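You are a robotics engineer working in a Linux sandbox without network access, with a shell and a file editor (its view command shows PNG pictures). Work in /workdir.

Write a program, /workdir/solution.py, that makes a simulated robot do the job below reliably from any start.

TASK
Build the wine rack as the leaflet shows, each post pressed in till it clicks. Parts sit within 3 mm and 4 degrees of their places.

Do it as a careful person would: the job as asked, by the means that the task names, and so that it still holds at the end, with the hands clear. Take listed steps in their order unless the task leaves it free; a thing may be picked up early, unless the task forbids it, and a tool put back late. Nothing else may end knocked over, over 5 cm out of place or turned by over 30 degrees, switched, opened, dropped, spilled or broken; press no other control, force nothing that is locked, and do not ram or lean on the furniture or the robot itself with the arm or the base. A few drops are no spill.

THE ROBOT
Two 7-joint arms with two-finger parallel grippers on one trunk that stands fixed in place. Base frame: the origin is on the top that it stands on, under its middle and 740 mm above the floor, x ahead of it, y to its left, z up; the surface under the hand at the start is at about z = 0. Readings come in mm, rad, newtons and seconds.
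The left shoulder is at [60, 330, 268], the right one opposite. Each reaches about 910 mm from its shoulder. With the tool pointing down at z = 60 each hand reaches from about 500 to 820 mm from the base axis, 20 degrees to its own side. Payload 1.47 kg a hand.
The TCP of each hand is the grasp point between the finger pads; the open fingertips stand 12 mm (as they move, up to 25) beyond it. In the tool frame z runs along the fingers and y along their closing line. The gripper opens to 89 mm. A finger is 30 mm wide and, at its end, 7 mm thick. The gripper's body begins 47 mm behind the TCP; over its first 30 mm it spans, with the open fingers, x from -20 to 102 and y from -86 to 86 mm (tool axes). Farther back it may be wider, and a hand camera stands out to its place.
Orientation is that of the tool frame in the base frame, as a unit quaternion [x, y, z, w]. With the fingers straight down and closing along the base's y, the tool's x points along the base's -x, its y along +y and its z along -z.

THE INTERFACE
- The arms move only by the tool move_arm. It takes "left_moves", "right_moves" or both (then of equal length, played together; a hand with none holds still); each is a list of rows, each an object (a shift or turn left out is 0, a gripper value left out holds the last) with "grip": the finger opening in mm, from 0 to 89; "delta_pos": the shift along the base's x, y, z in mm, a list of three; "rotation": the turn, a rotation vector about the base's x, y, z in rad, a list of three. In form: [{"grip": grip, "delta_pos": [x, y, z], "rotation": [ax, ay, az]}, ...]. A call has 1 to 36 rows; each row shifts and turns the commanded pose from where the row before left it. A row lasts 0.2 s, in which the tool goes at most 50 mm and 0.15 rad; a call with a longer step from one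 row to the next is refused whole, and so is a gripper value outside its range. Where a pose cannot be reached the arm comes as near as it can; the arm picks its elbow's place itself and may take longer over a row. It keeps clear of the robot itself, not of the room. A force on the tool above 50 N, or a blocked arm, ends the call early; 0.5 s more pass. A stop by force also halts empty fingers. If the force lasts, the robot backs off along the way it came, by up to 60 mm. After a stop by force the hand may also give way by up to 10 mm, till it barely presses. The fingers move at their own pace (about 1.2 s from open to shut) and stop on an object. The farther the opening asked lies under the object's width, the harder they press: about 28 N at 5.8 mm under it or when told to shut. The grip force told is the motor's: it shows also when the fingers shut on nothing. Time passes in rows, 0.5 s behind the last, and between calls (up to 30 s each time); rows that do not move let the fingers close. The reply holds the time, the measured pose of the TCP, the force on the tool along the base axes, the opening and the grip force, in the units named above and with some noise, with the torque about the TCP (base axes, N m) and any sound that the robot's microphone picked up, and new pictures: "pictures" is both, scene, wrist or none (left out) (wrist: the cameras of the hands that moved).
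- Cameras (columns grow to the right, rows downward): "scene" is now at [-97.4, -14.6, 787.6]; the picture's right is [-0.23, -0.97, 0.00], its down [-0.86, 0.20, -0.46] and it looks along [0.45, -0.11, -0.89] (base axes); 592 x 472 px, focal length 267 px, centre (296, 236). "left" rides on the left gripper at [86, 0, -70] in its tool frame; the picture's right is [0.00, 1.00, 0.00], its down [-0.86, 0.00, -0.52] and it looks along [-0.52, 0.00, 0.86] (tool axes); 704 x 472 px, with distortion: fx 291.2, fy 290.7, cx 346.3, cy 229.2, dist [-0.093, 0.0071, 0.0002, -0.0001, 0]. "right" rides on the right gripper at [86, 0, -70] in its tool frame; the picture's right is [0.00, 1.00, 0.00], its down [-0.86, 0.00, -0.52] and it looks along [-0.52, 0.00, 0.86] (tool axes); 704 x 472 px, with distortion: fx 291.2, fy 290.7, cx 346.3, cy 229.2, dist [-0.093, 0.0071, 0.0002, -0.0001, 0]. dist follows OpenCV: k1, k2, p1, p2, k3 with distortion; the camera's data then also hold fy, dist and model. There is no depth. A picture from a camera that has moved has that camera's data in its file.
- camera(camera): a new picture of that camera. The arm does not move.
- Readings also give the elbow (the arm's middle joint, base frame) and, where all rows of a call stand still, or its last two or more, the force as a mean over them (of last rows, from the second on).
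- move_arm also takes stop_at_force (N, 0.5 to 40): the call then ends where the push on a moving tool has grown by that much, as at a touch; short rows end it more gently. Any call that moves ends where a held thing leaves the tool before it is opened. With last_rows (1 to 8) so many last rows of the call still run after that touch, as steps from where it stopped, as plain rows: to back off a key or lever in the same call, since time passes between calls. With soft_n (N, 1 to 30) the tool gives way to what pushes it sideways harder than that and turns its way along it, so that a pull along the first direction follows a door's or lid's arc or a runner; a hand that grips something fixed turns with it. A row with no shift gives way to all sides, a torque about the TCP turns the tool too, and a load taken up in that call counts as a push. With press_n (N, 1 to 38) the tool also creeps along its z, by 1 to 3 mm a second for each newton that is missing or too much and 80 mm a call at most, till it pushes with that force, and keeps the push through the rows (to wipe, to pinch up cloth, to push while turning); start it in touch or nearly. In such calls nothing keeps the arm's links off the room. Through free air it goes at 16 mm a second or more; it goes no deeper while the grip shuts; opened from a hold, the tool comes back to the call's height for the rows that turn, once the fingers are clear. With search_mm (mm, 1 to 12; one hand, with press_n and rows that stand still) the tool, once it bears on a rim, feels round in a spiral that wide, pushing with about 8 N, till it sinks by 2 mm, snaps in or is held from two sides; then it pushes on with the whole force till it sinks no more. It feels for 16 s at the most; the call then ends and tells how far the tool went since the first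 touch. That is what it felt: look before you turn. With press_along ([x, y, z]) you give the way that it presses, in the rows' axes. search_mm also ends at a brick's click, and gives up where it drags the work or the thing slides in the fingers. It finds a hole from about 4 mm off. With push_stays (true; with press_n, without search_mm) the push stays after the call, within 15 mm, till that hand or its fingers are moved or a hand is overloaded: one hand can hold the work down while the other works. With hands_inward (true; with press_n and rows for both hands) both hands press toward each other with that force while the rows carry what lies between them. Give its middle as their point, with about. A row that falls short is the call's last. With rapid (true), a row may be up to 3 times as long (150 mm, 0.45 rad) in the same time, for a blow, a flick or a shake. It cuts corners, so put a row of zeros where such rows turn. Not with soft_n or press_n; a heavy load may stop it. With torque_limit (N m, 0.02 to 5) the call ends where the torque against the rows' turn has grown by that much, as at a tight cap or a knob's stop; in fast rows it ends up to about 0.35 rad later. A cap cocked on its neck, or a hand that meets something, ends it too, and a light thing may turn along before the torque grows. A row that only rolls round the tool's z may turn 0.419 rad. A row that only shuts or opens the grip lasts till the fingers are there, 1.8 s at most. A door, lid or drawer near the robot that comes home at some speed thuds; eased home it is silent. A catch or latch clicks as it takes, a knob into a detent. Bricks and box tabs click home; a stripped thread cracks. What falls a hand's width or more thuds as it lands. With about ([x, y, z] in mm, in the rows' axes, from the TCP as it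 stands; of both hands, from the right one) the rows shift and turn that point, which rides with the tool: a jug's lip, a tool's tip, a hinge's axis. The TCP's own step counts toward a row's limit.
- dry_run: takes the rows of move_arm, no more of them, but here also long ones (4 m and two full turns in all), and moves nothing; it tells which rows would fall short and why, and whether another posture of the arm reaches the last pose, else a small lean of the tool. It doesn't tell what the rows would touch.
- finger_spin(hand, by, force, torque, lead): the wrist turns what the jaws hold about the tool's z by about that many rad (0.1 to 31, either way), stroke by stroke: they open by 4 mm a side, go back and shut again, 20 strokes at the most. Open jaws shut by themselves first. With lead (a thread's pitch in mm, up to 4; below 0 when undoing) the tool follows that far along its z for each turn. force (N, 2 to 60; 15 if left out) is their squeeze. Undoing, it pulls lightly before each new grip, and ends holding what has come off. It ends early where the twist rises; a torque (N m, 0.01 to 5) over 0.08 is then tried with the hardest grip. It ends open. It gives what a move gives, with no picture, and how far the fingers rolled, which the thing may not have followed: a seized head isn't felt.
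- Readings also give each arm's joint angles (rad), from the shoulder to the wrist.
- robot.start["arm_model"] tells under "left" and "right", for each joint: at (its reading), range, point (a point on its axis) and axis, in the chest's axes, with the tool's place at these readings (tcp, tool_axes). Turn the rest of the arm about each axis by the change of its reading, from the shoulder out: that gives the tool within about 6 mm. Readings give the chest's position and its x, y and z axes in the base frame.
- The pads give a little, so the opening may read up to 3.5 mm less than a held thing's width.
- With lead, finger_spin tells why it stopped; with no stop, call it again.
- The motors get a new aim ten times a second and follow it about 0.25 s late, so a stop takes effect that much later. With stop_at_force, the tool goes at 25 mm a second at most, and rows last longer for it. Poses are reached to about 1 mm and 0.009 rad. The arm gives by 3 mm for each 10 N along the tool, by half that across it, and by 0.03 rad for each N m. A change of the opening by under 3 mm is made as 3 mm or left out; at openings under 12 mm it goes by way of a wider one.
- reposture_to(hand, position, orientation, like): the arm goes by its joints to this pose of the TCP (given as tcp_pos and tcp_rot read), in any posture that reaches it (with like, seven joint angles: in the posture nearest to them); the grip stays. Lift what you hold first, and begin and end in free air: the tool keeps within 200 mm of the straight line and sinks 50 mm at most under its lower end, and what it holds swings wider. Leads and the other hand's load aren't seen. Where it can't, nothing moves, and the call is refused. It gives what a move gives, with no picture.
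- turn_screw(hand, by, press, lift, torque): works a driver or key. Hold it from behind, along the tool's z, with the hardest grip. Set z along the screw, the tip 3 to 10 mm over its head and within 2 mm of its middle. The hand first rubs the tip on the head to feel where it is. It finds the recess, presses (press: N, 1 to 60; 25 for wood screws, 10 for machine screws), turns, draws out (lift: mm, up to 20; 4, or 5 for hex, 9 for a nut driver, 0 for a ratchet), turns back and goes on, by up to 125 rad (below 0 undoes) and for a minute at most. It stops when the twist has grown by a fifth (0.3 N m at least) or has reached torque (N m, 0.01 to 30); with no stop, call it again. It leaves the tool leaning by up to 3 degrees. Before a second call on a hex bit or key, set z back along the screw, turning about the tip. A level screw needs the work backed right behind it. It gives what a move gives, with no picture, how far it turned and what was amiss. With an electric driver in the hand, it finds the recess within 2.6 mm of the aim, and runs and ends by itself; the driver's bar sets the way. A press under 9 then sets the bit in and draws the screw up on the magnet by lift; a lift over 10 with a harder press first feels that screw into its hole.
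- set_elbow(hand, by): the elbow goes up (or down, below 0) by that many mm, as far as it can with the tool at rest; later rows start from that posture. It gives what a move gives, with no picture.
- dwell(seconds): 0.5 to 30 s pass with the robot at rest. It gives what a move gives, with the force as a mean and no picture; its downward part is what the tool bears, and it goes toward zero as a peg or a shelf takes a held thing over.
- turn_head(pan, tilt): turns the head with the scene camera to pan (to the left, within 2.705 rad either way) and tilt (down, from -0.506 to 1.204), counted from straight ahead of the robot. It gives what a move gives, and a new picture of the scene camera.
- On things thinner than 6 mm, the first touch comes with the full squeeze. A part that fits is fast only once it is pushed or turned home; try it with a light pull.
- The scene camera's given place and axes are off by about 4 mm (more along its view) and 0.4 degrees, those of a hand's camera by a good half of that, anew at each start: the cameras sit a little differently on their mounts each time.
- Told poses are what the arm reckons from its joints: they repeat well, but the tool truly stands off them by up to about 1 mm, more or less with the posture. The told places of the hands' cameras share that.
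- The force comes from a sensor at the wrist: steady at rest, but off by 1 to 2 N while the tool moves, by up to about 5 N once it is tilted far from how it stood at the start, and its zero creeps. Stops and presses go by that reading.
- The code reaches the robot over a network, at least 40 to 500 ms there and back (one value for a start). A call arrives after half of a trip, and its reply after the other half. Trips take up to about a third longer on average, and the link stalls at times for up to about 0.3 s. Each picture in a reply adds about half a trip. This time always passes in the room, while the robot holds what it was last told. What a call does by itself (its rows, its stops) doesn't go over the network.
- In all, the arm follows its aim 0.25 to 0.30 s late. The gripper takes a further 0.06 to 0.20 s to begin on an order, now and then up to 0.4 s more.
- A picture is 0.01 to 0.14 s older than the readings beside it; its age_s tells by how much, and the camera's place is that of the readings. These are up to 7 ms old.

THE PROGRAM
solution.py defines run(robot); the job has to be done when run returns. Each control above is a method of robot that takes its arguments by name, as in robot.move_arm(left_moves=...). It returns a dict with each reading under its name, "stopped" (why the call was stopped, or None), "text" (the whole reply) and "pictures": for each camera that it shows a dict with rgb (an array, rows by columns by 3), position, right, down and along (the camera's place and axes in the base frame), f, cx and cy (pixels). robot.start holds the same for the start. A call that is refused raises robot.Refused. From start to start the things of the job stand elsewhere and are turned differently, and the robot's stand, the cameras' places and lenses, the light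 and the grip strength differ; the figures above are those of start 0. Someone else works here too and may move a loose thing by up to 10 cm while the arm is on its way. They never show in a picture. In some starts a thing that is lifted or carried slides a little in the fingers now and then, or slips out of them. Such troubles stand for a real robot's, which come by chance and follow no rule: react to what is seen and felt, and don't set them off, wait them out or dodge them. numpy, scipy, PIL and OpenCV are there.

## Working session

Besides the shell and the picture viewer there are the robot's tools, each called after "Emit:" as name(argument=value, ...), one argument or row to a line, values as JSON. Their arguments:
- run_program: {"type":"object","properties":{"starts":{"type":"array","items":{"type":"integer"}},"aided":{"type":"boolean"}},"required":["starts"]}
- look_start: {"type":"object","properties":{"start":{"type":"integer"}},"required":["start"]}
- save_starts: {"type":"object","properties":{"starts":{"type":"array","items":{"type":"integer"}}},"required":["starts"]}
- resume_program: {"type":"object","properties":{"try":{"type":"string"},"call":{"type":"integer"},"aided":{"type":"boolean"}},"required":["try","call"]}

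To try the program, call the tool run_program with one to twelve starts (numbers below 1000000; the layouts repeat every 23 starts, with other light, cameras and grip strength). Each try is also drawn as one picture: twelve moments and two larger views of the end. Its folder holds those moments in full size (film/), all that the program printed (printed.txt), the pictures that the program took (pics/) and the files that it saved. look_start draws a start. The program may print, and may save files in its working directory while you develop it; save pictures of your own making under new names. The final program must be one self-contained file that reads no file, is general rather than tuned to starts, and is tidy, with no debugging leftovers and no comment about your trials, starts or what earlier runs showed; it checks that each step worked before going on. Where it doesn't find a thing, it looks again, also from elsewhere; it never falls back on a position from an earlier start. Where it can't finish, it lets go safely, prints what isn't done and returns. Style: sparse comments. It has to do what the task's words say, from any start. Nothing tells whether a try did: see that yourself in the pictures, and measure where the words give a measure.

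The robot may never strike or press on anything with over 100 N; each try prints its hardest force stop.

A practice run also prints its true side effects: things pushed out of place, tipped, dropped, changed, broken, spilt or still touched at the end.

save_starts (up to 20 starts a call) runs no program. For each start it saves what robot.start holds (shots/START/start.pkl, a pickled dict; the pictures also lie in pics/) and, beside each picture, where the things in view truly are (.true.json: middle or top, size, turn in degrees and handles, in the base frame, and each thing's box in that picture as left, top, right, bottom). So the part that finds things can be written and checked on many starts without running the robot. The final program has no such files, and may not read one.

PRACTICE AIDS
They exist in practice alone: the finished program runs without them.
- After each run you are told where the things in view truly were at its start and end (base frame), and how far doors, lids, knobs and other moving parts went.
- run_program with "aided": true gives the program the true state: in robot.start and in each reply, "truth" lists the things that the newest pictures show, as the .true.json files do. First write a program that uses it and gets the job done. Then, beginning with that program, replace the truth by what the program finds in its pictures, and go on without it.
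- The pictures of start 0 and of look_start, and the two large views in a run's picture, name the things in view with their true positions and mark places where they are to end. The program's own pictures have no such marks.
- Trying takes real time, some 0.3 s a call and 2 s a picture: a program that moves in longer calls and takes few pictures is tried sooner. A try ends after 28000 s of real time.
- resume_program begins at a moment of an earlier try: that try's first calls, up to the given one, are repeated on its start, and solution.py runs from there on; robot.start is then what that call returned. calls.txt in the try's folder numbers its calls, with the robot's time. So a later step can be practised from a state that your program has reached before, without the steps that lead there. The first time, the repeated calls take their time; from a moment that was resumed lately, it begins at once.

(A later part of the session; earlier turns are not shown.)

```bash
cd /workdir && cat src/a_geom.py src/b_shapes.py src/c_vision.py
```

```text
"""Builds the wine rack: base, then rails and posts tier by tier, then the two top bars."""
import collections
import functools
import itertools
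import math

import cv2
import numpy as np
from numpy.linalg import inv as inverse
from scipy import ndimage
from scipy.spatial.transform import Rotation

HANDS = ("left", "right")
EX, EY, EZ = np.eye(3)


# ---------------------------------------------------------------- rigid frames

def unit(v):
    v = np.asarray(v, float)
    return v / np.maximum(np.linalg.norm(v, axis=-1, keepdims=True), 1e-12)


def frame(pos=(0, 0, 0), rot=None):
    T = np.eye(4)
    T[:3, 3] = pos
    if rot is not None:
        T[:3, :3] = rot
    return T


def rotvec(v):
    return Rotation.from_rotvec(v).as_matrix()


def turn(axis, angle):
    return frame(rot=rotvec(np.asarray(axis, float) * angle))


def apply(T, points):
    return np.asarray(points, float) @ T[:3, :3].T + T[:3, 3]


def shifted(T, by):
    return frame(T[:3, 3] + by, T[:3, :3])


def step_between(A, B):
    """Shift and rotation vector (base axes) that lead from A to B."""
    return B[:3, 3] - A[:3, 3], Rotation.from_matrix(B[:3, :3] @ A[:3, :3].T).as_rotvec()


def gap_between(A, B):
    shift, spin = step_between(A, B)
    return np.linalg.norm(shift), np.linalg.norm(spin)


def blend(A, B, t):
    shift, spin = step_between(A, B)
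    return frame(A[:3, 3] + t * shift, rotvec(t * spin) @ A[:3, :3])


def tool_down(pos, yaw, lean=0.0):
    """Fingers down, the camera looking toward `yaw`; `lean` tips the view down."""
    return frame(pos, rotvec(EZ * yaw) @ rotvec(EY * lean) @ np.diag([-1.0, 1.0, -1.0]))


def heading(T):
    return math.atan2(T[1, 0], T[0, 0])
from a_geom import *  # DEV


# ---------------------------------------------------------------- shapes (mm)

PEG_X, PEG_Y, PEG_LENGTH = 110.0, 65.0, 14.0
THIN_PEG, THICK_PEG, HOLE_R = 4.3, 5.7, 5.85
BOARD, RAIL_HEIGHT, POST_BODY, WIDTH = 22.0, 36.0, 66.0, 22.0
TIER = RAIL_HEIGHT + POST_BODY
HOLDER_SOCKETS = (-97.5, -32.5, 32.5, 97.5)
SIGNS = (-1, 1)


def box(centre, half, rot=np.eye(3), round_=False):
    """A solid as rows: centre, three axes, half sizes, and a flag for a cylinder along z."""
    return np.vstack([centre, np.asarray(rot).T, half, [round_, 0, 0]]).astype(float)


def span(x, y, z):
    low, high = np.sort([x, y, z]).T
    return box((low + high) / 2, (high - low) / 2)


def placed(T, solids):
    """Solids (n, 6, 3) carried by one frame or by a stack of frames."""
    out = np.broadcast_to(solids, T.shape[:-2] + solids.shape).copy()
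    out[..., :4, :] = solids[:, :4] @ np.swapaxes(T[..., None, :3, :3], -1, -2)
    out[..., 0, :] += T[..., None, :3, 3]
    return out


def grown(solids, by):
    out = solids.copy()
    out[..., 4, :] += by
    return out


def lowest(solids):
    return solids[..., 0, 2] - (np.abs(solids[..., 1:4, 2]) * solids[..., 4, :]).sum(-1)


def highest(solids):
    return 2 * solids[..., 0, 2] - lowest(solids)


class Shape:
    """Sharp edges, round sides, points on the faces and solids of a part, about its own middle."""

    def __init__(self, colour):
        self.colour = colour
        self.edges, self.sides, self.skin, self.solids = [], [], [], []

    def edge(self, points, tangents, face_a, face_b, weight):
        rows = np.broadcast_arrays(points, tangents, face_a, face_b, np.full(3, float(weight)))
        self.edges.append(np.stack(rows, 1))

    def line(self, a, b, face_a, face_b, weight=1.0, step=5.0):
        a, b = np.array(a, float), np.array(b, float)
        count = max(1, round((np.linalg.norm(b - a) - 3) / step))
        t = (np.arange(count)[:, None] + 0.5) / count
        self.edge(a + t * (b - a), unit(b - a), face_a, face_b, weight)

    def ring(self, centre, radius, up, outward, weight=1.0, count=16):
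        angle = np.arange(count) * 2 * np.pi / count
        radial = np.stack([np.cos(angle), np.sin(angle), 0 * angle], 1)
        self.edge(centre + radius * radial, np.cross(EZ, radial), up * EZ, outward * radial, weight)

    def rod(self, x, y, z, radius, weight=1.0, step=3.0):
        self.solids.append(box([x, y, np.mean(z)], [radius, radius, abs(z[1] - z[0]) / 2], round_=True))
        self.sides += [[x, y, h, radius, weight] for h in np.arange(min(z) + 2, max(z) - 1.9, step)]

    def peg(self, x, y, foot, up, radius):
        self.rod(x, y, (foot, foot + up * (PEG_LENGTH - 0.5)), radius, 1.5, 2.0)
        self.ring([x, y, foot + up * (PEG_LENGTH - 1.2)], radius - 0.1, up, 1)

    def slab(self, x, y, z, weight=1.0, step=5.0, skip=()):
        limits = np.array([x, y, z], float)
        for along in range(3):
            i, j = [k for k in range(3) if k != along]
            for si, sj in itertools.product((0, 1), repeat=2):
                if (along, sj) in skip:
                    continue
                ends = np.zeros((2, 3))
                ends[:, along], ends[:, i], ends[:, j] = limits[along], limits[i, si], limits[j, sj]
                self.line(*ends, SIGNS[si] * np.eye(3)[i], SIGNS[sj] * np.eye(3)[j], weight, step)
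        self.solids.append(span(x, y, z))

    def paint(self, xs, ys, zs, normal):
        self.skin += [[point, normal] for point in itertools.product(xs, ys, zs)]

    def finish(self):
        self.edges = np.concatenate(self.edges)
        self.sides = np.array(self.sides, float).reshape(-1, 5)
        self.skin, self.solids = np.array(self.skin, float), np.array(self.solids)
        low = (self.solids[:, 0] - self.solids[:, 4]).min(0)
        high = (self.solids[:, 0] + self.solids[:, 4]).max(0)
        self.half = (high - low) / 2
        return self


def base_shape():
    shape = Shape("base")
    shape.slab((-134.6, 134.6), (-87.6, 87.6), (-17.6, 3.2), 0.5, 7.0)
    for sx, sy in itertools.product(SIGNS, SIGNS):
        shape.peg(sx * PEG_X, sy * PEG_Y, 4, 1, THIN_PEG)
    shape.paint(np.linspace(-125, 125, 9), np.linspace(-78, 78, 6), [4], EZ)
    return shape.finish()


def rail_shape(colour, notch, depth, middle=47.0):
    shape, top, side = Shape(colour), RAIL_HEIGHT / 2, WIDTH / 2
    shape.slab((-125, 125), (-side, side), (-top, top), skip=[(0, 1)])
    shape.solids = [span((-125, 125), (-side, side), (-top, top - depth))]
    inner, outer = middle - notch, middle + notch
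    for x in ((-125, -outer), (-inner, inner), (outer, 125)):
        shape.solids.append(span(x, (-side, side), (top - depth - 2, top)))
        for s in SIGNS:
            shape.line([x[0], s * side, top], [x[1], s * side, top], s * EY, EZ)
    radius = (notch ** 2 + depth ** 2) / (2 * depth)
    opening = math.asin(notch / radius)
    angle = np.linspace(-0.85, 0.85, round(notch / 2))[:, None] * opening
    inward = -np.sin(angle) * EX + np.cos(angle) * EZ
    for s, t in itertools.product(SIGNS, SIGNS):
        x = s * middle + t * notch
        wall = -t * math.sin(opening) * EX + math.cos(opening) * EZ
        shape.line([x, -side, top], [x, side, top], wall, EZ, step=2.5)
        centre = np.array([s * middle, t * side, top - depth + radius])
        shape.edge(centre - radius * inward, np.cross(inward, EY), t * EY, inward, 1.0)
        shape.ring([s * PEG_X, 0, t * top], HOLE_R, t, -1, 1.5, 20)
    xs = np.linspace(-120, 120, 25)
    shape.paint([-120, -95, -85, -8, 0, 8, 85, 95, 120], [-5, 5], [top], EZ)
    shape.paint(xs[np.abs(np.abs(xs) - PEG_X) > 8], [0], [-top], -EZ)
    for s in SIGNS:
        shape.paint(xs, [s * side], [-4], s * EY)
    return shape.finish()


def post_shape():
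    shape = Shape("black")
    shape.rod(0, 0, (-POST_BODY / 2, POST_BODY / 2), WIDTH / 2 - 0.2)
    for s in SIGNS:
        shape.ring([0, 0, s * (POST_BODY / 2 - 0.4)], WIDTH / 2 - 0.3, s, 1, 1.0, 24)
        shape.peg(0, 0, s * POST_BODY / 2, s, THIN_PEG if s > 0 else THICK_PEG)
    for angle in np.arange(8) * np.pi / 4:
        out = np.array([math.cos(angle), math.sin(angle), 0])
        shape.paint([out[0] * 10], [out[1] * 10], np.linspace(-26, 26, 7), out)
    return shape.finish()


def bar_shape():
    shape, side = Shape("red"), WIDTH / 2
    shape.slab((-79.6, 79.6), (-side + 0.4, side - 0.4), (-1.4, 15.4), step=4.0)
    xs = np.linspace(-50, 50, 11)
    for s in SIGNS:
        shape.peg(s * PEG_Y, 0, -2, -1, THICK_PEG)
        shape.paint(xs, [s * side], [7], s * EY)
        shape.paint(xs, [-5, 5], [7 + 9 * s], s * EZ)
    return shape.finish()


def holder_shape():
    """The block that the posts come in; its x axis runs under their row."""
    shape = Shape("ochre")
    shape.slab((-122.5, 122.5), (-24, 80), (-9, 9), 0.6, 7.0)
    for s in SIGNS:
        shape.ring([s * PEG_Y, 60, 9], 6.5, 1, -1)
    shape.paint(np.linspace(-115, 115, 11), [22, 40, 70], [9], EZ)
    return shape.finish()


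SHAPES = {"base": base_shape(), "neck rail": rail_shape("pine", 15.1, 10.8),
          "bottle rail": rail_shape("walnut", 32.0, 16.0), "post": post_shape(),
          "top bar": bar_shape(), "holder": holder_shape()}


def joined(shapes, poses):
    """Upright shapes as one."""
    whole = Shape(shapes[0].colour)
    for shape, pose in zip(shapes, poses):
        edges, sides = shape.edges.copy(), shape.sides.copy()
        edges[:, :4] = edges[:, :4] @ pose[:3, :3].T
        edges[:, 0] += pose[:3, 3]
        sides[:, :3] = apply(pose, sides[:, :3])
        whole.edges.append(edges)
        whole.sides += list(sides)
        whole.solids += list(placed(pose, shape.solids))
    whole.skin = shapes[0].skin
    return whole.finish()


def fingertip(opening):
    """How far the fingertips stand beyond the TCP."""
    return math.sqrt(55.0 ** 2 - (opening / 2 - 9) ** 2) - 30


def gripper_solids(opening):
    """Fingers first (six solids), then the body, the camera and the wrist."""
    tip, inside = fingertip(opening), opening / 2
    knuckle = np.array([np.interp(opening, [22, 40, 60, 89], v) for v in ([55, 64, 73, 81], [-44, -50, -58, -69])])
    root = np.array([inside + 10, tip - 46])
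    along = unit(knuckle - root)
    solids = []
    for s in SIGNS:
        solids.append(span((-15.5, 15.5), (s * inside, s * (inside + 7.5)), (tip - 10, tip)))
        solids.append(span((-15.5, 15.5), (s * inside, s * (inside + 13)), (tip - 42, tip - 10)))
        solids.append(span((-17, 17), (s * inside, s * (inside + 16)), (-60, tip - 42)))
    for s in SIGNS:
        middle = (root + knuckle) / 2
        rot = np.array([[1, 0, 0], [0, s * along[0], -along[1]], [0, along[1], s * along[0]]])
        solids.append(box([0, s * middle[0], middle[1]], [10, np.linalg.norm(knuckle - root) / 2 + 5, 8], rot))
        solids.append(span((-8, 8), (s * 45, s * (knuckle[0] + 7)), (-92, knuckle[1])))
    solids += [span((-24, 31), (-52, 52), (-80, -47)), span((-36, 38), (-52, 52), (-160, -80)),
               span((38, 80), (-6, 6), (-125, -88)), span((72, 114), (-16, 16), (-100, -54)),
               span((-42, 42), (-42, 42), (-215, -160))]
    return np.array(solids)
from b_shapes import *  # DEV


# ---------------------------------------------------------------- pictures

COLOURS = {"table": [(-0.65, 0, 0), (0.15, 0, 0)],
           "cream": [(-0.2, 0.07, 0.09), (0.45, 0.05, 0.05)],
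           "base": [(-0.65, 0.37, 0.45), (-0.05, 0.32, 0.44)],
           "pine": [(-0.7, 0.23, 0.36), (0, 0.2, 0.36), (0.4, 0.07, 0.21)],
           "ochre": [(-0.6, 0.27, 0.48), (0.1, 0.24, 0.45)],
           "walnut": [(-1.7, 0.31, 0.22), (-0.6, 0.43, 0.37)],
           "black": [(-1.6, 0.14, 0.15), (-1.9, 0.03, 0.02), (-1.0, 0.05, 0.04)],
           "red": [(-1.3, 0.8, -0.06), (-0.5, 1.0, -0.13)]}
UNSEEN, OTHER = -2, -1
LABEL = {name: number for number, name in enumerate(COLOURS)}


def tones(rgb, white):
    """Log brightness, red over green and green over blue, relative to the table's colour."""
    return np.log(rgb / white + 0.04) @ np.array([[1 / 3, 1, 0], [1 / 3, -1, 1], [1 / 3, 0, -1]])


def colour_labels(rgb, white):
    tone = tones(rgb.reshape(-1, 3), white)
    misses = []
    for name, corners in COLOURS.items():
        spread = np.array([0.3, 0.12, 0.07] if name == "red" else [0.2, 0.035, 0.05])
        samples = np.concatenate([np.linspace(a, b, 4) for a, b in zip(corners, corners[1:])]) / spread
        scaled = tone / spread
        misses.append(((samples ** 2).sum(1) - 2 * scaled @ samples.T).min(1) + (scaled ** 2).sum(1))
    return np.where(np.min(misses, 0) < 9, np.argmin(misses, 0), OTHER).astype(np.int8).reshape(rgb.shape[:-1])


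def lattice(xs, ys, zs):
    return np.stack(np.meshgrid(xs, ys, zs, indexing="ij"), -1).reshape(-1, 3).astype(float)


TABLE_SPOTS = lattice(np.arange(0, 700, 16), np.arange(-480, 480, 16), [0])


def first_hits(eye, points, solids):
    """At what share of the way from the eye to each point a solid is met; 1 if none is."""
    if not len(solids) or not len(points):
        return np.ones(len(points))
    middle = points.mean(0)
    ray, radius = middle - eye, np.linalg.norm(points - middle, axis=1).max()
    t = np.clip((solids[:, 0] - eye) @ ray / (ray @ ray), 0, 1)
    off = np.linalg.norm(solids[:, 0] - eye - t[:, None] * ray, axis=1)
    solids = solids[off < radius + np.linalg.norm(solids[:, 4], axis=1)]
    axes, half = solids[:, 1:4], solids[:, None, 4]
    origin = np.einsum("kij,kj->ki", axes, eye - solids[:, 0])[:, None]
    way = (points - eye) @ np.swapaxes(axes, 1, 2)
    way[np.abs(way) < 1e-9] = 1e-9
    a, b = (-half - origin) / way, (half - origin) / way
    enter, leave = np.minimum(a, b).max(-1), np.maximum(a, b).min(-1)
    rod = solids[:, 5, 0] > 0
    o, w = origin[rod, :, :2], way[rod, :, :2]
    ww, ow = (w * w).sum(-1), (o * w).sum(-1)
    root = np.sqrt(np.maximum(ow ** 2 - ww * ((o * o).sum(-1) - half[rod, :, 0] ** 2), 0))
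    enter[rod], leave[rod] = np.maximum(enter[rod], (-ow - root) / ww), np.minimum(leave[rod], (-ow + root) / ww)
    return np.where((enter < leave) & (leave > 0), enter, 1).min(0, initial=1)


class Lens:
    """What is learnt about one hand camera: where it sits on the tool and how far off that is told."""

    def __init__(self):
        self.mount, self.count, self.error, self.white = np.eye(4), 0, np.eye(4), None

    def note(self, mount):
        self.count += 1
        self.mount = blend(self.mount, mount, 1 / self.count)


class View:
    def __init__(self, picture, lens, tool, opening):
        axes = np.array([picture["right"], picture["down"], picture["along"]]).T
        self.told = frame(picture["position"], Rotation.from_matrix(axes).as_matrix())
        self.lens = lens
        lens.note(inverse(tool) @ self.told)
        self.tool = self.told @ inverse(lens.mount)
        self.focal = np.array([picture["f"], picture.get("fy", picture["f"])])
        self.centre = np.array([picture["cx"], picture["cy"]])
        self.dist = np.array(picture.get("dist", np.zeros(5)), float)
        self.image = cv2.GaussianBlur(np.asarray(picture["rgb"], np.float32), (0, 0), 0.7)
        self.size = np.array(self.image.shape[1::-1])
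        self.fingers = placed(self.tool, gripper_solids(opening)[:11])
        self.blockers = np.zeros((0, 6, 3))

    @property
    def pose(self):
        return self.told @ self.lens.error

    def pixels(self, local):
        depth = np.maximum(local[..., 2], 1.0)
        x, y = np.clip(local[..., 0] / depth, -2, 2), np.clip(local[..., 1] / depth, -2, 2)
        k1, k2, p1, p2, k3 = self.dist
        r2 = x * x + y * y
        scale = 1 + r2 * (k1 + r2 * (k2 + r2 * k3))
        return np.stack([x * scale + 2 * p1 * x * y + p2 * (r2 + 2 * x * x),
                         y * scale + p1 * (r2 + 2 * y * y) + 2 * p2 * x * y], -1) * self.focal + self.centre

    def project(self, points):
        return self.pixels(apply(inverse(self.pose), points))

    def inside(self, pixels, margin=4):
        return ((pixels > margin) & (pixels < self.size - 1 - margin)).all(-1)

    def sees(self, points, solids=()):
        seen = self.inside(self.project(points))
        blockers = np.concatenate([grown(self.fingers, 1.0), self.blockers, *solids])
        seen[seen] = first_hits(self.pose[:3, 3], points[seen], blockers) >= 1
        return seen

    def sample(self, pixels):
        grid = pixels.astype(np.float32)
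        return cv2.remap(self.image, grid[..., 0], grid[..., 1], cv2.INTER_LINEAR, borderMode=cv2.BORDER_REPLICATE)

    def colours_at(self, points):
        return self.sample(self.project(points)[None])[0] if len(points) else np.zeros((0, 3))

    def table_colours(self):
        return self.colours_at(TABLE_SPOTS[self.sees(TABLE_SPOTS)])

    def white(self):
        """The table's colour at this picture's exposure."""
        tone = tones(self.table_colours(), self.lens.white)
        level = tone[(np.abs(tone[:, 1:]) < 0.025).all(1) & (tone[:, 0] > -0.7), 0]
        return self.lens.white * (np.exp(np.percentile(level, 60)) - 0.04 if len(level) > 15 else 1)

    def labels(self):
        return colour_labels(self.image[::2, ::2], self.white)

    def labels_at(self, points, solids, table):
        """The colour shown at each point, leaving out what the solids hide and what lies beside the table."""
        eye, cell = self.pose[:3, 3], 4
        grid = lattice(*(np.arange(cell / 2, size, cell) for size in self.size), [0])[:, None, :2]
        flat = cv2.undistortPoints((grid - self.centre) / self.focal, np.eye(3), self.dist)[:, 0]
        rays = unit(np.c_[flat, np.ones(len(flat))]) @ self.pose[:3, :3].T
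        solids = np.concatenate([self.fingers, self.blockers, solids])
        depth = np.concatenate([2000 * first_hits(eye, eye + 2000 * some, solids) for some in np.array_split(rays, 24)])
        ground = eye + rays * eye[2] / np.maximum(-rays[:, 2:], 1e-6)
        beside = ((ground[:, :2] < table[0]) | (ground[:, :2] > table[1])).any(1)
        shape = (-1, len(np.arange(cell / 2, self.size[1], cell)))
        depth = cv2.erode(depth.reshape(shape), np.ones((3, 3)))
        local = apply(inverse(self.pose), points)
        pixels = self.pixels(local)
        seen = np.flatnonzero(self.inside(pixels))
        u, v = pixels[seen].T
        coarse = (u / cell).astype(int), (v / cell).astype(int)
        shown = self.labels[(v / 2 + 0.5).astype(int), (u / 2 + 0.5).astype(int)]
        masked = (np.linalg.norm(local[seen], axis=1) > depth[coarse]) | beside.reshape(shape)[coarse] & (shown != LABEL["red"])
        labels = np.full(len(points), UNSEEN, np.int8)
        labels[seen] = np.where(masked, UNSEEN, shown)
        return labels


# ---------------------------------------------------------------- fitting shapes to edges

def outline(view, shape, pose, others):
    """Points (part frame) of the edges that this view should show, with tangents and weights."""
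    eye = apply(inverse(pose), view.pose[:3, 3])
    points, tangents, face_a, face_b, weights = np.moveaxis(shape.edges, 1, 0)
    sight = unit(eye - points)
    facing = np.stack([(face_a * sight).sum(1), (face_b * sight).sum(1)])
    keep = (facing.max(0) > 0.1) & (np.abs(facing.min(0) - 0.06) > 0.06)
    points, tangents, weights = [points[keep]], [tangents[keep]], [weights[keep, 0]]
    toward = (eye - shape.sides[:, :3]) * [1, 1, 0]
    ratio = shape.sides[:, 3:4] / np.maximum(np.linalg.norm(toward, axis=1, keepdims=True), 1e-6)
    keep = ratio[:, 0] < 0.5
    sides, toward, ratio = shape.sides[keep], unit(toward[keep]), ratio[keep]
    for s in SIGNS:
        points.append(sides[:, :3] + sides[:, 3:4] * (ratio * toward + s * np.sqrt(1 - ratio ** 2) * np.cross(EZ, toward)))
        tangents.append(np.tile(EZ, (len(sides), 1)))
        weights.append(sides[:, 4])
    points, tangents, weights = np.concatenate(points), np.concatenate(tangents), np.concatenate(weights)
    own = placed(pose, grown(shape.solids, -0.9))
    seen = view.sees(apply(pose, points), [own, others])
    return points[seen], tangents[seen], weights[seen]


class Matches:
    """The picture's edges nearest to a shape's outline, searched across the outline."""

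    def __init__(self, view, shape, pose, others, reach_mm, least_px=2.0):
        self.view = view
        self.points, tangents, self.weights = outline(view, shape, pose, others)
        self.expected = self.weights.copy()
        self.pixels = self.normals = np.zeros((0, 2))
        if not len(self.points):
            return
        to_camera = inverse(view.pose) @ pose
        local = apply(to_camera, self.points)
        pixels = view.pixels(local)
        along = unit(view.pixels(apply(to_camera, self.points + 0.2 * tangents)) - pixels)
        self.normals = along[:, ::-1] * [1, -1]
        reach = np.clip(reach_mm * view.focal[0] / np.linalg.norm(local, axis=1), least_px, 30)[:, None]
        steps = np.arange(-np.ceil(reach.max()) - 2, np.ceil(reach.max()) + 2.1, 0.5)
        across = pixels[:, None] + steps[:, None] * self.normals[:, None]
        profile = sum(view.sample(across + k * along[:, None]) for k in (-1.2, 0, 1.2)) / 3
        change, steps = profile[:, 4:] - profile[:, :-4], steps[2:-2]
        level = cv2.blur(profile.mean(-1), (9, 1))[:, 2:-2] + 30
        slope = np.sqrt((change ** 2).mean(-1) + 3 * change.var(-1))
        strength = slope / level
        peak = np.zeros(slope.shape, bool)
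        peak[:, 1:-1] = (slope[:, 1:-1] >= slope[:, 2:]) & (slope[:, 1:-1] > slope[:, :-2])
        score = peak * (np.abs(steps) <= reach) * np.minimum(strength, 0.25) * np.exp(-0.7 * (steps / reach) ** 2)
        rows, best = np.arange(len(score)), np.clip(score.argmax(1), 1, len(steps) - 2)
        a, b, c = slope[rows, best - 1], slope[rows, best], slope[rows, best + 1]
        offset = steps[best] + 0.25 * np.clip((a - c) / np.minimum(a - 2 * b + c, -1e-6), -1, 1)
        self.pixels = pixels + offset[:, None] * self.normals
        self.weights = self.weights * (score[rows, best] > 0) * np.clip((strength[rows, best] - 0.025) / 0.06, 0, 1)

    def linearise(self, pose):
        """Misfits (px) and their slopes for a twist of the part (base axes, about its middle) and of the lens."""
        camera = self.view.pose
        world = apply(pose, self.points)
        local = apply(inverse(camera), world)
        pixels = self.view.pixels(local)
        misfit = ((pixels - self.pixels) * self.normals).sum(1)
        slope = np.stack([((self.view.pixels(local + 0.1 * e) - pixels) * self.normals).sum(1) * 10 for e in np.eye(3)], 1)
        in_base = slope @ camera[:3, :3].T
        return misfit, np.hstack([in_base, np.cross(world - pose[:3, 3], in_base)]), -np.hstack([slope, np.cross(local, slope)])

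    def trust(self, misfit, scale):
        return self.weights / (1 + (misfit / scale) ** 2) ** 2


def twisted(pose, twist):
    turned = Rotation.from_rotvec(twist[3:]) * Rotation.from_matrix(pose[:3, :3])
    return frame(pose[:3, 3] + twist[:3], turned.as_matrix())


def stiffness(shift, spin, axes=np.eye(3)):
    """Prior on a twist: standard deviations (mm, rad) along the given axes."""
    sigma = np.concatenate([np.broadcast_to(shift, 3), np.broadcast_to(spin, 3)])
    basis = np.kron(np.eye(2), axes)
    return basis @ np.diag(sigma ** -2.0) @ basis.T


ON_TABLE = stiffness([20, 20, 0.02], [2e-4, 2e-4, 0.3])
NO_SOLIDS = np.zeros((0, 6, 3))


class Part:
    """A thing of the job. `prior` tells which ways it is free to have moved, `catches` whether posts click into it."""

    def __init__(self, kind, pose, prior=ON_TABLE):
        self.kind, self.shape, self.pose, self.prior = kind, SHAPES[kind], pose, prior
        self.first_seen, self.catches = pose[:3, 3], None

    @property
    def solids(self):
        return placed(self.pose, self.shape.solids)

    @property
    def position(self):
        return self.pose[:3, 3]


class Fit:
    """A shape's pose refined against some views; `support` is the share of its outline that they show."""

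    def __init__(self, shape, pose, views, others=NO_SOLIDS, prior=ON_TABLE, reach=(6.0, 3.0, 1.0)):
        self.pose, self.prior = pose, prior
        for reach_mm in reach:
            matches = [Matches(view, shape, self.pose, others, reach_mm) for view in views]
            matches = [m for m in matches if len(m.points)]
            for scale in (0.8 + reach_mm, 0.8 + reach_mm / 2, 0.7 + reach_mm / 4):
                self.information = prior.copy()
                pull = prior @ np.concatenate(step_between(pose, self.pose))
                for match in matches:
                    misfit, slope, _ = match.linearise(self.pose)
                    weighted = slope.T * match.trust(misfit, scale)
                    self.information += weighted @ slope
                    pull += weighted @ misfit
                self.pose = twisted(self.pose, -np.linalg.solve(self.information, pull))
        self.seen = sum(match.expected.sum() for match in matches)
        found = sum(match.trust(match.linearise(self.pose)[0], 1.8).sum() for match in matches)
        self.support = found / max(self.seen, 1.0)


def calibrate(parts, views, solids_besides):
    """Refines the parts' poses and the hand cameras' errors together."""
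    lenses = list({id(view.lens): view.lens for view in views}.values())
    starts = [part.pose for part in parts]
    priors = [part.prior for part in parts] + [stiffness(3.0, 0.006)] * len(lenses)
    size = 6 * (len(parts) + len(lenses))
    for reach_mm in (7.0, 5.0, 3.0, 2.0, 1.0):
        matches = [(i, Matches(view, part.shape, part.pose, others, reach_mm))
                   for i, (part, others) in enumerate(zip(parts, map(solids_besides, parts))) for view in views]
        for scale in (0.8 + reach_mm, 0.8 + reach_mm / 2, 0.6 + reach_mm / 4):
            information, pull = np.zeros((size, size)), np.zeros(size)
            offsets = [step_between(start, part.pose) for start, part in zip(starts, parts)]
            offsets += [step_between(np.eye(4), lens.error) for lens in lenses]
            for i, (prior, offset) in enumerate(zip(priors, offsets)):
                information[6 * i:6 * i + 6, 6 * i:6 * i + 6] = prior
                pull[6 * i:6 * i + 6] = prior @ np.concatenate(offset)
            for i, match in matches:
                if len(match.points):
                    misfit, of_part, of_lens = match.linearise(parts[i].pose)
                    j = len(parts) + lenses.index(match.view.lens)
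                    index = np.r_[6 * i:6 * i + 6, 6 * j:6 * j + 6]
                    slope = np.hstack([of_part, of_lens])
                    weighted = slope.T * match.trust(misfit, scale)
                    information[np.ix_(index, index)] += weighted @ slope
                    pull[index] += weighted @ misfit
            step = -np.linalg.solve(information, pull).reshape(-1, 6)
            for part, twist in zip(parts, step):
                part.pose = twisted(part.pose, twist)
            for lens, twist in zip(lenses, step[len(parts):]):
                lens.error = lens.error @ twisted(np.eye(4), twist)


def tint(shape, pose, views, others):
    """The share of the shape's visible faces that show its colour."""
    points, normals = apply(pose, shape.skin[:, 0] - 2 * shape.skin[:, 1]), shape.skin[:, 1] @ pose[:3, :3].T
    own, labels = placed(pose, grown(shape.solids, -1)), [np.zeros(0, np.int8)]
    for view in views:
        seen = (unit(view.pose[:3, 3] - points) * normals).sum(1) > 0.4
        seen[seen] = view.sees(points[seen] + 3 * normals[seen], [own, others])
        labels.append(colour_labels(view.colours_at(points[seen]), view.white))
    labels = np.concatenate(labels)
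    return ((labels == LABEL[shape.colour]).sum() + 0.5) / (len(labels) + 1)
```

```bash
cd /workdir && cat src/c_search.py src/d_kin.py
```

```text
from c_vision import *  # DEV


# ---------------------------------------------------------------- searching by colour

ANYWHERE = np.array([[-3000.0, -3000.0], [3000.0, 3000.0]])
RAILS = ("neck rail", "bottle rail")


class Cloud:
    """The colours that some views show at the cells of a block of space."""

    CELL = 5.0

    def __init__(self, views, low, high, solids=NO_SOLIDS, table=ANYWHERE):
        axes = [np.arange(a, b + 1, self.CELL) for a, b in zip(low, high)]
        self.low, self.shape, self.points = np.array(low, float), [len(axis) for axis in axes], lattice(*axes)
        self.labels = np.array([view.labels_at(self.points, solids, table) for view in views])
        self.seen = (self.labels != UNSEEN).sum(0)

    def votes(self, colour):
        return (self.labels == LABEL[colour]).sum(0)

    def evidence(self, colour):
        share = (self.votes(colour) - self.votes("table")) / np.maximum(self.seen, 2)
        return ndimage.gaussian_filter(np.maximum(share, 0).reshape(self.shape), 0.7, mode="nearest")

    def erase(self, colour, pose, half):
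        within = (np.abs(apply(inverse(pose), self.points)) < half).all(1)
        self.labels[within & (self.labels == LABEL[colour])] = OTHER

    def best_place(self, colour, core, halo, attitudes, heights, random):
        """The pose that has most of the colour at its core points and least at its halo points."""
        field = np.pad(self.evidence(colour), 1)
        offsets = np.concatenate([core, halo])
        weights = np.r_[np.full(len(core), 1 / len(core)), np.full(len(halo), -0.5 / max(len(halo), 1))]

        def scores(centres, rots, order):
            cells = (centres[:, None] + offsets @ np.swapaxes(rots, -1, -2) - self.low) / self.CELL + 1
            return ndimage.map_coordinates(field, np.moveaxis(cells, -1, 0), order=order, prefilter=False) @ weights

        z = self.points[:, 2]
        seeds = self.points[(field[1:-1, 1:-1, 1:-1].ravel() > 0.25) & (z >= heights[0]) & (z <= heights[1])]
        if not len(seeds):
            return None, 0.0
        seeds = random.permutation(seeds)[:int(6e6 / len(attitudes) / len(offsets))]
        table = np.array([scores(seeds, rot, 0) for rot in attitudes])
        attitude, seed = np.unravel_index(table.argmax(), table.shape)
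        pose, level = frame(seeds[seed], attitudes[attitude]), np.allclose(attitudes[:, 2, 2], 1)
        for size in (1, 1, 0.6, 0.4, 0.25):
            twists = size * random.normal(size=(300, 6)) * ([7, 7, 0, 0, 0, 0.05] if level else [6, 6, 4, 0.07, 0.07, 0.07])
            found = scores(pose[:3, 3] + twists[:, :3], rotvec(twists[:, 3:]) @ pose[:3, :3], 1)
            pose = twisted(pose, twists[np.argsort(-found)[:12]].mean(0))
        return pose, found.max()


def attitudes(yaws, tilts=(0,)):
    """Rotations of the x axis to so many headings at each of these tilts (degrees)."""
    return Rotation.from_euler("ZY", [(yaw * 360 / yaws, tilt) for tilt in tilts for yaw in range(yaws)
                                      if tilt or yaw < yaws / 2], degrees=True).as_matrix()


def footprint(length, width):
    """Points inside a flat rectangle and points round it."""
    xs, ys = np.linspace(-1, 1, 11) * (length / 2 - 5), np.linspace(-1, 1, 1 + int(width / 30)) * max(width / 2 - 11, 0)
    sides = lattice(xs[1::2], np.array(SIGNS) * (width / 2 + 9), [0])
    return lattice(xs, ys, [0]), np.concatenate([sides, lattice(np.array(SIGNS) * (length / 2 + 8), ys, [0])])


def resting_poses(kind, axis):
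    """How a part whose length runs along the x axis of `axis` may rest on the table or in a holder."""
    flat = frame(axis[:3, 3] * [1, 1, 0], rotvec(EZ * heading(axis)))
    if kind == "base":
        return [flat @ frame(18 * EZ)]
    if kind == "holder":
        return [flat @ turn(EZ, a) @ frame([0, -28, 9]) for a in (0, np.pi)]
    if kind == "post" and abs(axis[2, 0]) > 0.7:
        return [frame(flat[:3, 3] + 51 * EZ)]
    if kind == "post":
        return [flat @ frame(11 * EZ) @ turn(EY, s * np.pi / 2) for s in SIGNS]
    height, off = (16, 7) if kind == "top bar" else (18, 0)
    return ([flat @ frame(height * EZ) @ turn(EX, a) for a in (0, np.pi)]
            + [flat @ frame(11 * EZ) @ turn(EX, s * np.pi / 2) @ frame(-off * EZ) for s in SIGNS])


def leaning_poses(kind, axis):
    if kind == "post":
        return [axis @ turn(EY, s * np.pi / 2) for s in SIGNS]
    return [axis @ turn(EX, k * np.pi / 4) @ frame(-7 * EZ * (kind == "top bar")) for k in range(8)]


LOOSE = stiffness(12, 0.25)
NEARLY_FLAT = stiffness([20, 20, 3], [0.01, 0.01, 0.3])
WIDE_REACH = (9.0, 5.0, 3.0, 1.5)


def best_views(views, pose, solids, count=5):
    spots = apply(pose, np.vstack([np.eye(3), -np.eye(3)]) * [50, 12, 20])
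    worth = [view.sees(spots, [solids]).mean() / np.linalg.norm(view.pose[:3, 3] - pose[:3, 3]) for view in views]
    return [views[i] for i in np.argsort(worth)[::-1][:count] if worth[i] > 0]


def locate(kind, cloud, random, leaning=False):
    """Takes the likeliest patch for this kind of part out of the cloud, as a frame with x along its length."""
    shape = SHAPES[kind]
    length, width = (POST_BODY, WIDTH) if kind == "post" else 2 * shape.half[:2]
    if kind == "post":
        turns, heights = attitudes(24, (0, 20, 40, 65, 90)), (5, 300)
    elif leaning and width < 30:
        turns, heights = attitudes(60, (0, 6, 13, 22, 35)), (5, 300)
    else:
        turns, heights = attitudes(72), (10, 25) if kind == "top bar" else (15, 15)
    axis, score = cloud.best_place(shape.colour, *footprint(length, width), turns, heights, random)
    if score < 0.15:
        return None
    cloud.erase(shape.colour, axis, [length / 2 + 8, width / 2 + 5, 22])
    return axis


def credit(shape, fit, views, solids):
    """How well the views bear out a fit, by its edges and by its colour."""
    return min(fit.support, 1.5 * tint(shape, fit.pose, views, solids))


def fit_sliding(shape, pose, views, solids, prior):
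    """A fit that is also tried some way along the part's length, where few edges tell its place."""
    first = Fit(shape, pose, views, solids, prior, WIDE_REACH)
    along = first.pose[:3, shape.half.argmax()]
    return max([first] + [Fit(shape, shifted(first.pose, way * along), views, solids, prior) for way in (-18, -9, 9, 18)],
               key=lambda fit: fit.support - 0.02 * (fit is not first))


def identify(kind, axis, views, solids, leaning=False):
    """The best fit among the ways that such a part can lie along this axis, and its credit."""
    shape, views = SHAPES[kind], best_views(views, axis, solids)
    trials = [(pose, NEARLY_FLAT if kind == "top bar" else ON_TABLE) for pose in resting_poses(kind, axis)]
    if leaning and kind != "base":
        trials += [(pose, LOOSE) for pose in leaning_poses(kind, axis)]

    def merit(fit):
        return fit.support - 0.03 * (fit.prior is LOOSE)

    fits = [Fit(shape, pose, views, solids, prior, WIDE_REACH) for pose, prior in trials]
    first = np.array([f.support for f in fits])  # DEV
    fits = [fit_sliding(shape, fit.pose, views, solids, fit.prior) for fit in sorted(fits, key=merit)[-3:]]
    best = max(fits, key=merit)
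    report("   identify", kind, show(axis), show(best.pose), first, np.array([f.support for f in fits]), len(views), tint(shape, best.pose, views, solids))  # DEV
    return best, credit(shape, best, views, solids)


def find_table(ground):
    """The table's corners (low, high) from a cloud of the plane z = 0."""
    grey = (ground.votes("table") > ground.seen / 3).reshape(ground.shape[:2])
    patches, _ = ndimage.label(ndimage.binary_opening(grey, iterations=2))
    sizes = np.bincount(patches.ravel())
    grey = (patches > 0) & (sizes[patches] > 0.05 * sizes[1:].max())
    spans = [np.flatnonzero(grey.sum(1 - axis) > 25)[[0, -1]] for axis in (0, 1)]
    return ground.low[:2] + ground.CELL * np.array(spans).T


def find_leaflet(ground, table, random):
    """The leaflet's stand as a solid that leans back from its foot, or none."""
    ground.labels[:, ground.points[:, 0] > table[1, 0] - 10] = OTHER
    across = np.linspace(-205, 205, 15)
    core = np.concatenate([lattice([0, 8], across, [0]), lattice([40, 80], [-205, 205], [0])])
    halo = np.concatenate([lattice([-14], across, [0]), lattice([0, 40, 80], [-225, 225], [0])])
    turns = Rotation.from_rotvec(np.outer(np.linspace(-0.8, 0.8, 33), EZ)).as_matrix()
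    foot, score = ground.best_place("cream", core, halo, turns, (0, 0), random)
    report("   leaflet", show(foot), score)  # DEV
    if score < 0.15:
        return NO_SOLIDS
    return placed(foot @ turn(EY, 0.3), span((-12, 330), (-222, 222), (0, 330))[None])
from a_geom import *  # DEV


# ---------------------------------------------------------------- arm kinematics

def dot(a, b):
    return (a * b).sum(-1)


def spin_matrices(axis, angle):
    K = np.cross(axis[..., None, :], -np.eye(3))
    s, c = np.sin(angle)[..., None, None], np.cos(angle)[..., None, None]
    return np.eye(3) + s * K + (1 - c) * (K @ K)


def times(R, v):
    return np.einsum("...ij,...j->...i", R, v)


def angle_about(axis, a, b):
    return np.arctan2(dot(axis, np.cross(a, b)), dot(a, b) - dot(axis, a) * dot(axis, b))


def angles_for_dot(axis, a, b, value):
    """Both angles by which `a` turns about `axis` to have that dot product with `b`."""
    along = dot(axis, a) * dot(axis, b)
    cos, sin = dot(a, b) - along, dot(np.cross(axis, a), b)
    ratio = (value - along) / np.maximum(np.hypot(cos, sin), 1e-9)
    spread = np.arccos(np.where(np.abs(ratio) <= 1, ratio, np.nan))
    return np.arctan2(sin, cos) + np.stack([spread, -spread])


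class Kinematics:
    """One arm, restated with all joints at zero. Joints 1-3 meet, and so do 5 and 6."""

    def __init__(self, model, chest):
        self.points = apply(chest, model["point"])
        self.axes = unit(np.array(model["axis"]) @ chest[:3, :3].T)
        self.tool = chest @ frame(model["tcp"], Rotation.from_matrix(np.array(model["tool_axes"]).T).as_matrix())
        self.low, self.high = np.array(model["range"]).T
        links = self.links(-np.array(model["at"]))
        self.points = np.array([apply(links[i], self.points[i]) for i in range(7)])
        self.axes = np.array([links[i, :3, :3] @ self.axes[i] for i in range(7)])
        self.tool = links[6] @ self.tool
        self.shoulder = self.points[1]

    def links(self, q):
        joint = np.zeros(np.shape(q) + (4, 4))
        joint[..., :3, :3] = spin_matrices(self.axes, np.asarray(q))
        joint[..., :3, 3] = self.points - times(joint[..., :3, :3], self.points)
        joint[..., 3, 3] = 1
        for i in range(1, 7):
            joint[..., i, :, :] = joint[..., i - 1, :, :] @ joint[..., i, :, :]
        return joint

    def forward(self, q):
        return self.links(q)[..., 6, :, :] @ self.tool

    def jacobian(self, q):
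        links = self.links(q)
        pose = links[..., 6, :, :] @ self.tool
        axes = times(links[..., :3, :3], self.axes)
        points = times(links[..., :3, :3], self.points) + links[..., :3, 3]
        linear = np.cross(axes, pose[..., None, :3, 3] - points) / 300
        return pose, np.swapaxes(np.concatenate([linear, axes], -1), -1, -2)

    def slack(self, q):
        return np.minimum(q - self.low, self.high - q).min(-1)

    def postures(self, T, count=72):
        """The postures that reach T, sampled along the last joint."""
        a, p, S = self.axes, self.points, self.shoulder
        q7 = np.linspace(self.low[6], self.high[6], count)
        G = T @ inverse(self.tool)
        undo = spin_matrices(a[6], -q7)
        R6 = G[:3, :3] @ undo
        reach = apply(G, times(undo, p[4] - p[6]) + p[6]) - S
        upper, fore = S - p[3], p[4] - p[3]
        q4 = angles_for_dot(a[3], fore, upper, (dot(fore, fore) + dot(upper, upper) - dot(reach, reach)) / 2)
        R4 = spin_matrices(a[3], q4)
        bent, line = unit(times(R4, fore) - upper), unit(reach)
        normal = unit(np.cross(bent, line))
        onto = spin_matrices(normal, angle_about(normal, bent, line))
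        swivel = angles_for_dot(line, times(onto @ R4, a[4]), times(R6, a[5]), dot(a[4], a[5]))
        R3 = spin_matrices(line, swivel) @ onto
        aim = times(R3, a[2])
        q2 = angles_for_dot(a[1], a[2], a[0], dot(aim, a[0]))
        R2 = spin_matrices(a[1], q2)
        q1 = angle_about(a[0], times(R2, a[2]), aim)
        rest = np.swapaxes(spin_matrices(a[0], q1) @ R2, -1, -2) @ R3
        q3 = angle_about(a[2], a[1], times(rest, a[1]))
        rest = np.swapaxes(R3 @ R4, -1, -2) @ R6
        q5 = angle_about(a[4], a[5], times(rest, a[5]))
        q6 = -angle_about(a[5], a[4], times(np.swapaxes(rest, -1, -2), a[4]))
        q = np.stack(np.broadcast_arrays(q1, q2, q3, q4, q5, q6, q7), -1).reshape(-1, 7)
        q = q[np.isfinite(q).all(1)]
        q = self.low + (q - self.low) % (2 * np.pi)
        return q[self.slack(q) >= 0]

    def follow(self, q, poses):
        """The postures that least joint motion passes through along these poses; NaN once it falls short."""
        q, path = np.array(q, float), []
        for T in poses:
            for last in (False, False, False, True):
                pose, J = self.jacobian(q)
                spin = 0.5 * np.cross(np.swapaxes(pose[..., :3, :3], -1, -2), T[:3, :3].T).sum(-2)
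                error = np.concatenate([(T[:3, 3] - pose[..., :3, 3]) / 300, spin], -1)
                if last:
                    break
                Jt = np.swapaxes(J, -1, -2)
                q = q + (Jt @ np.linalg.solve(J @ Jt + 1e-3 * np.eye(6), error[..., None]))[..., 0]
            path.append(np.where(np.abs(error).max(-1, keepdims=True) < 0.004, q, np.nan))
        return np.stack(path, -2)
```

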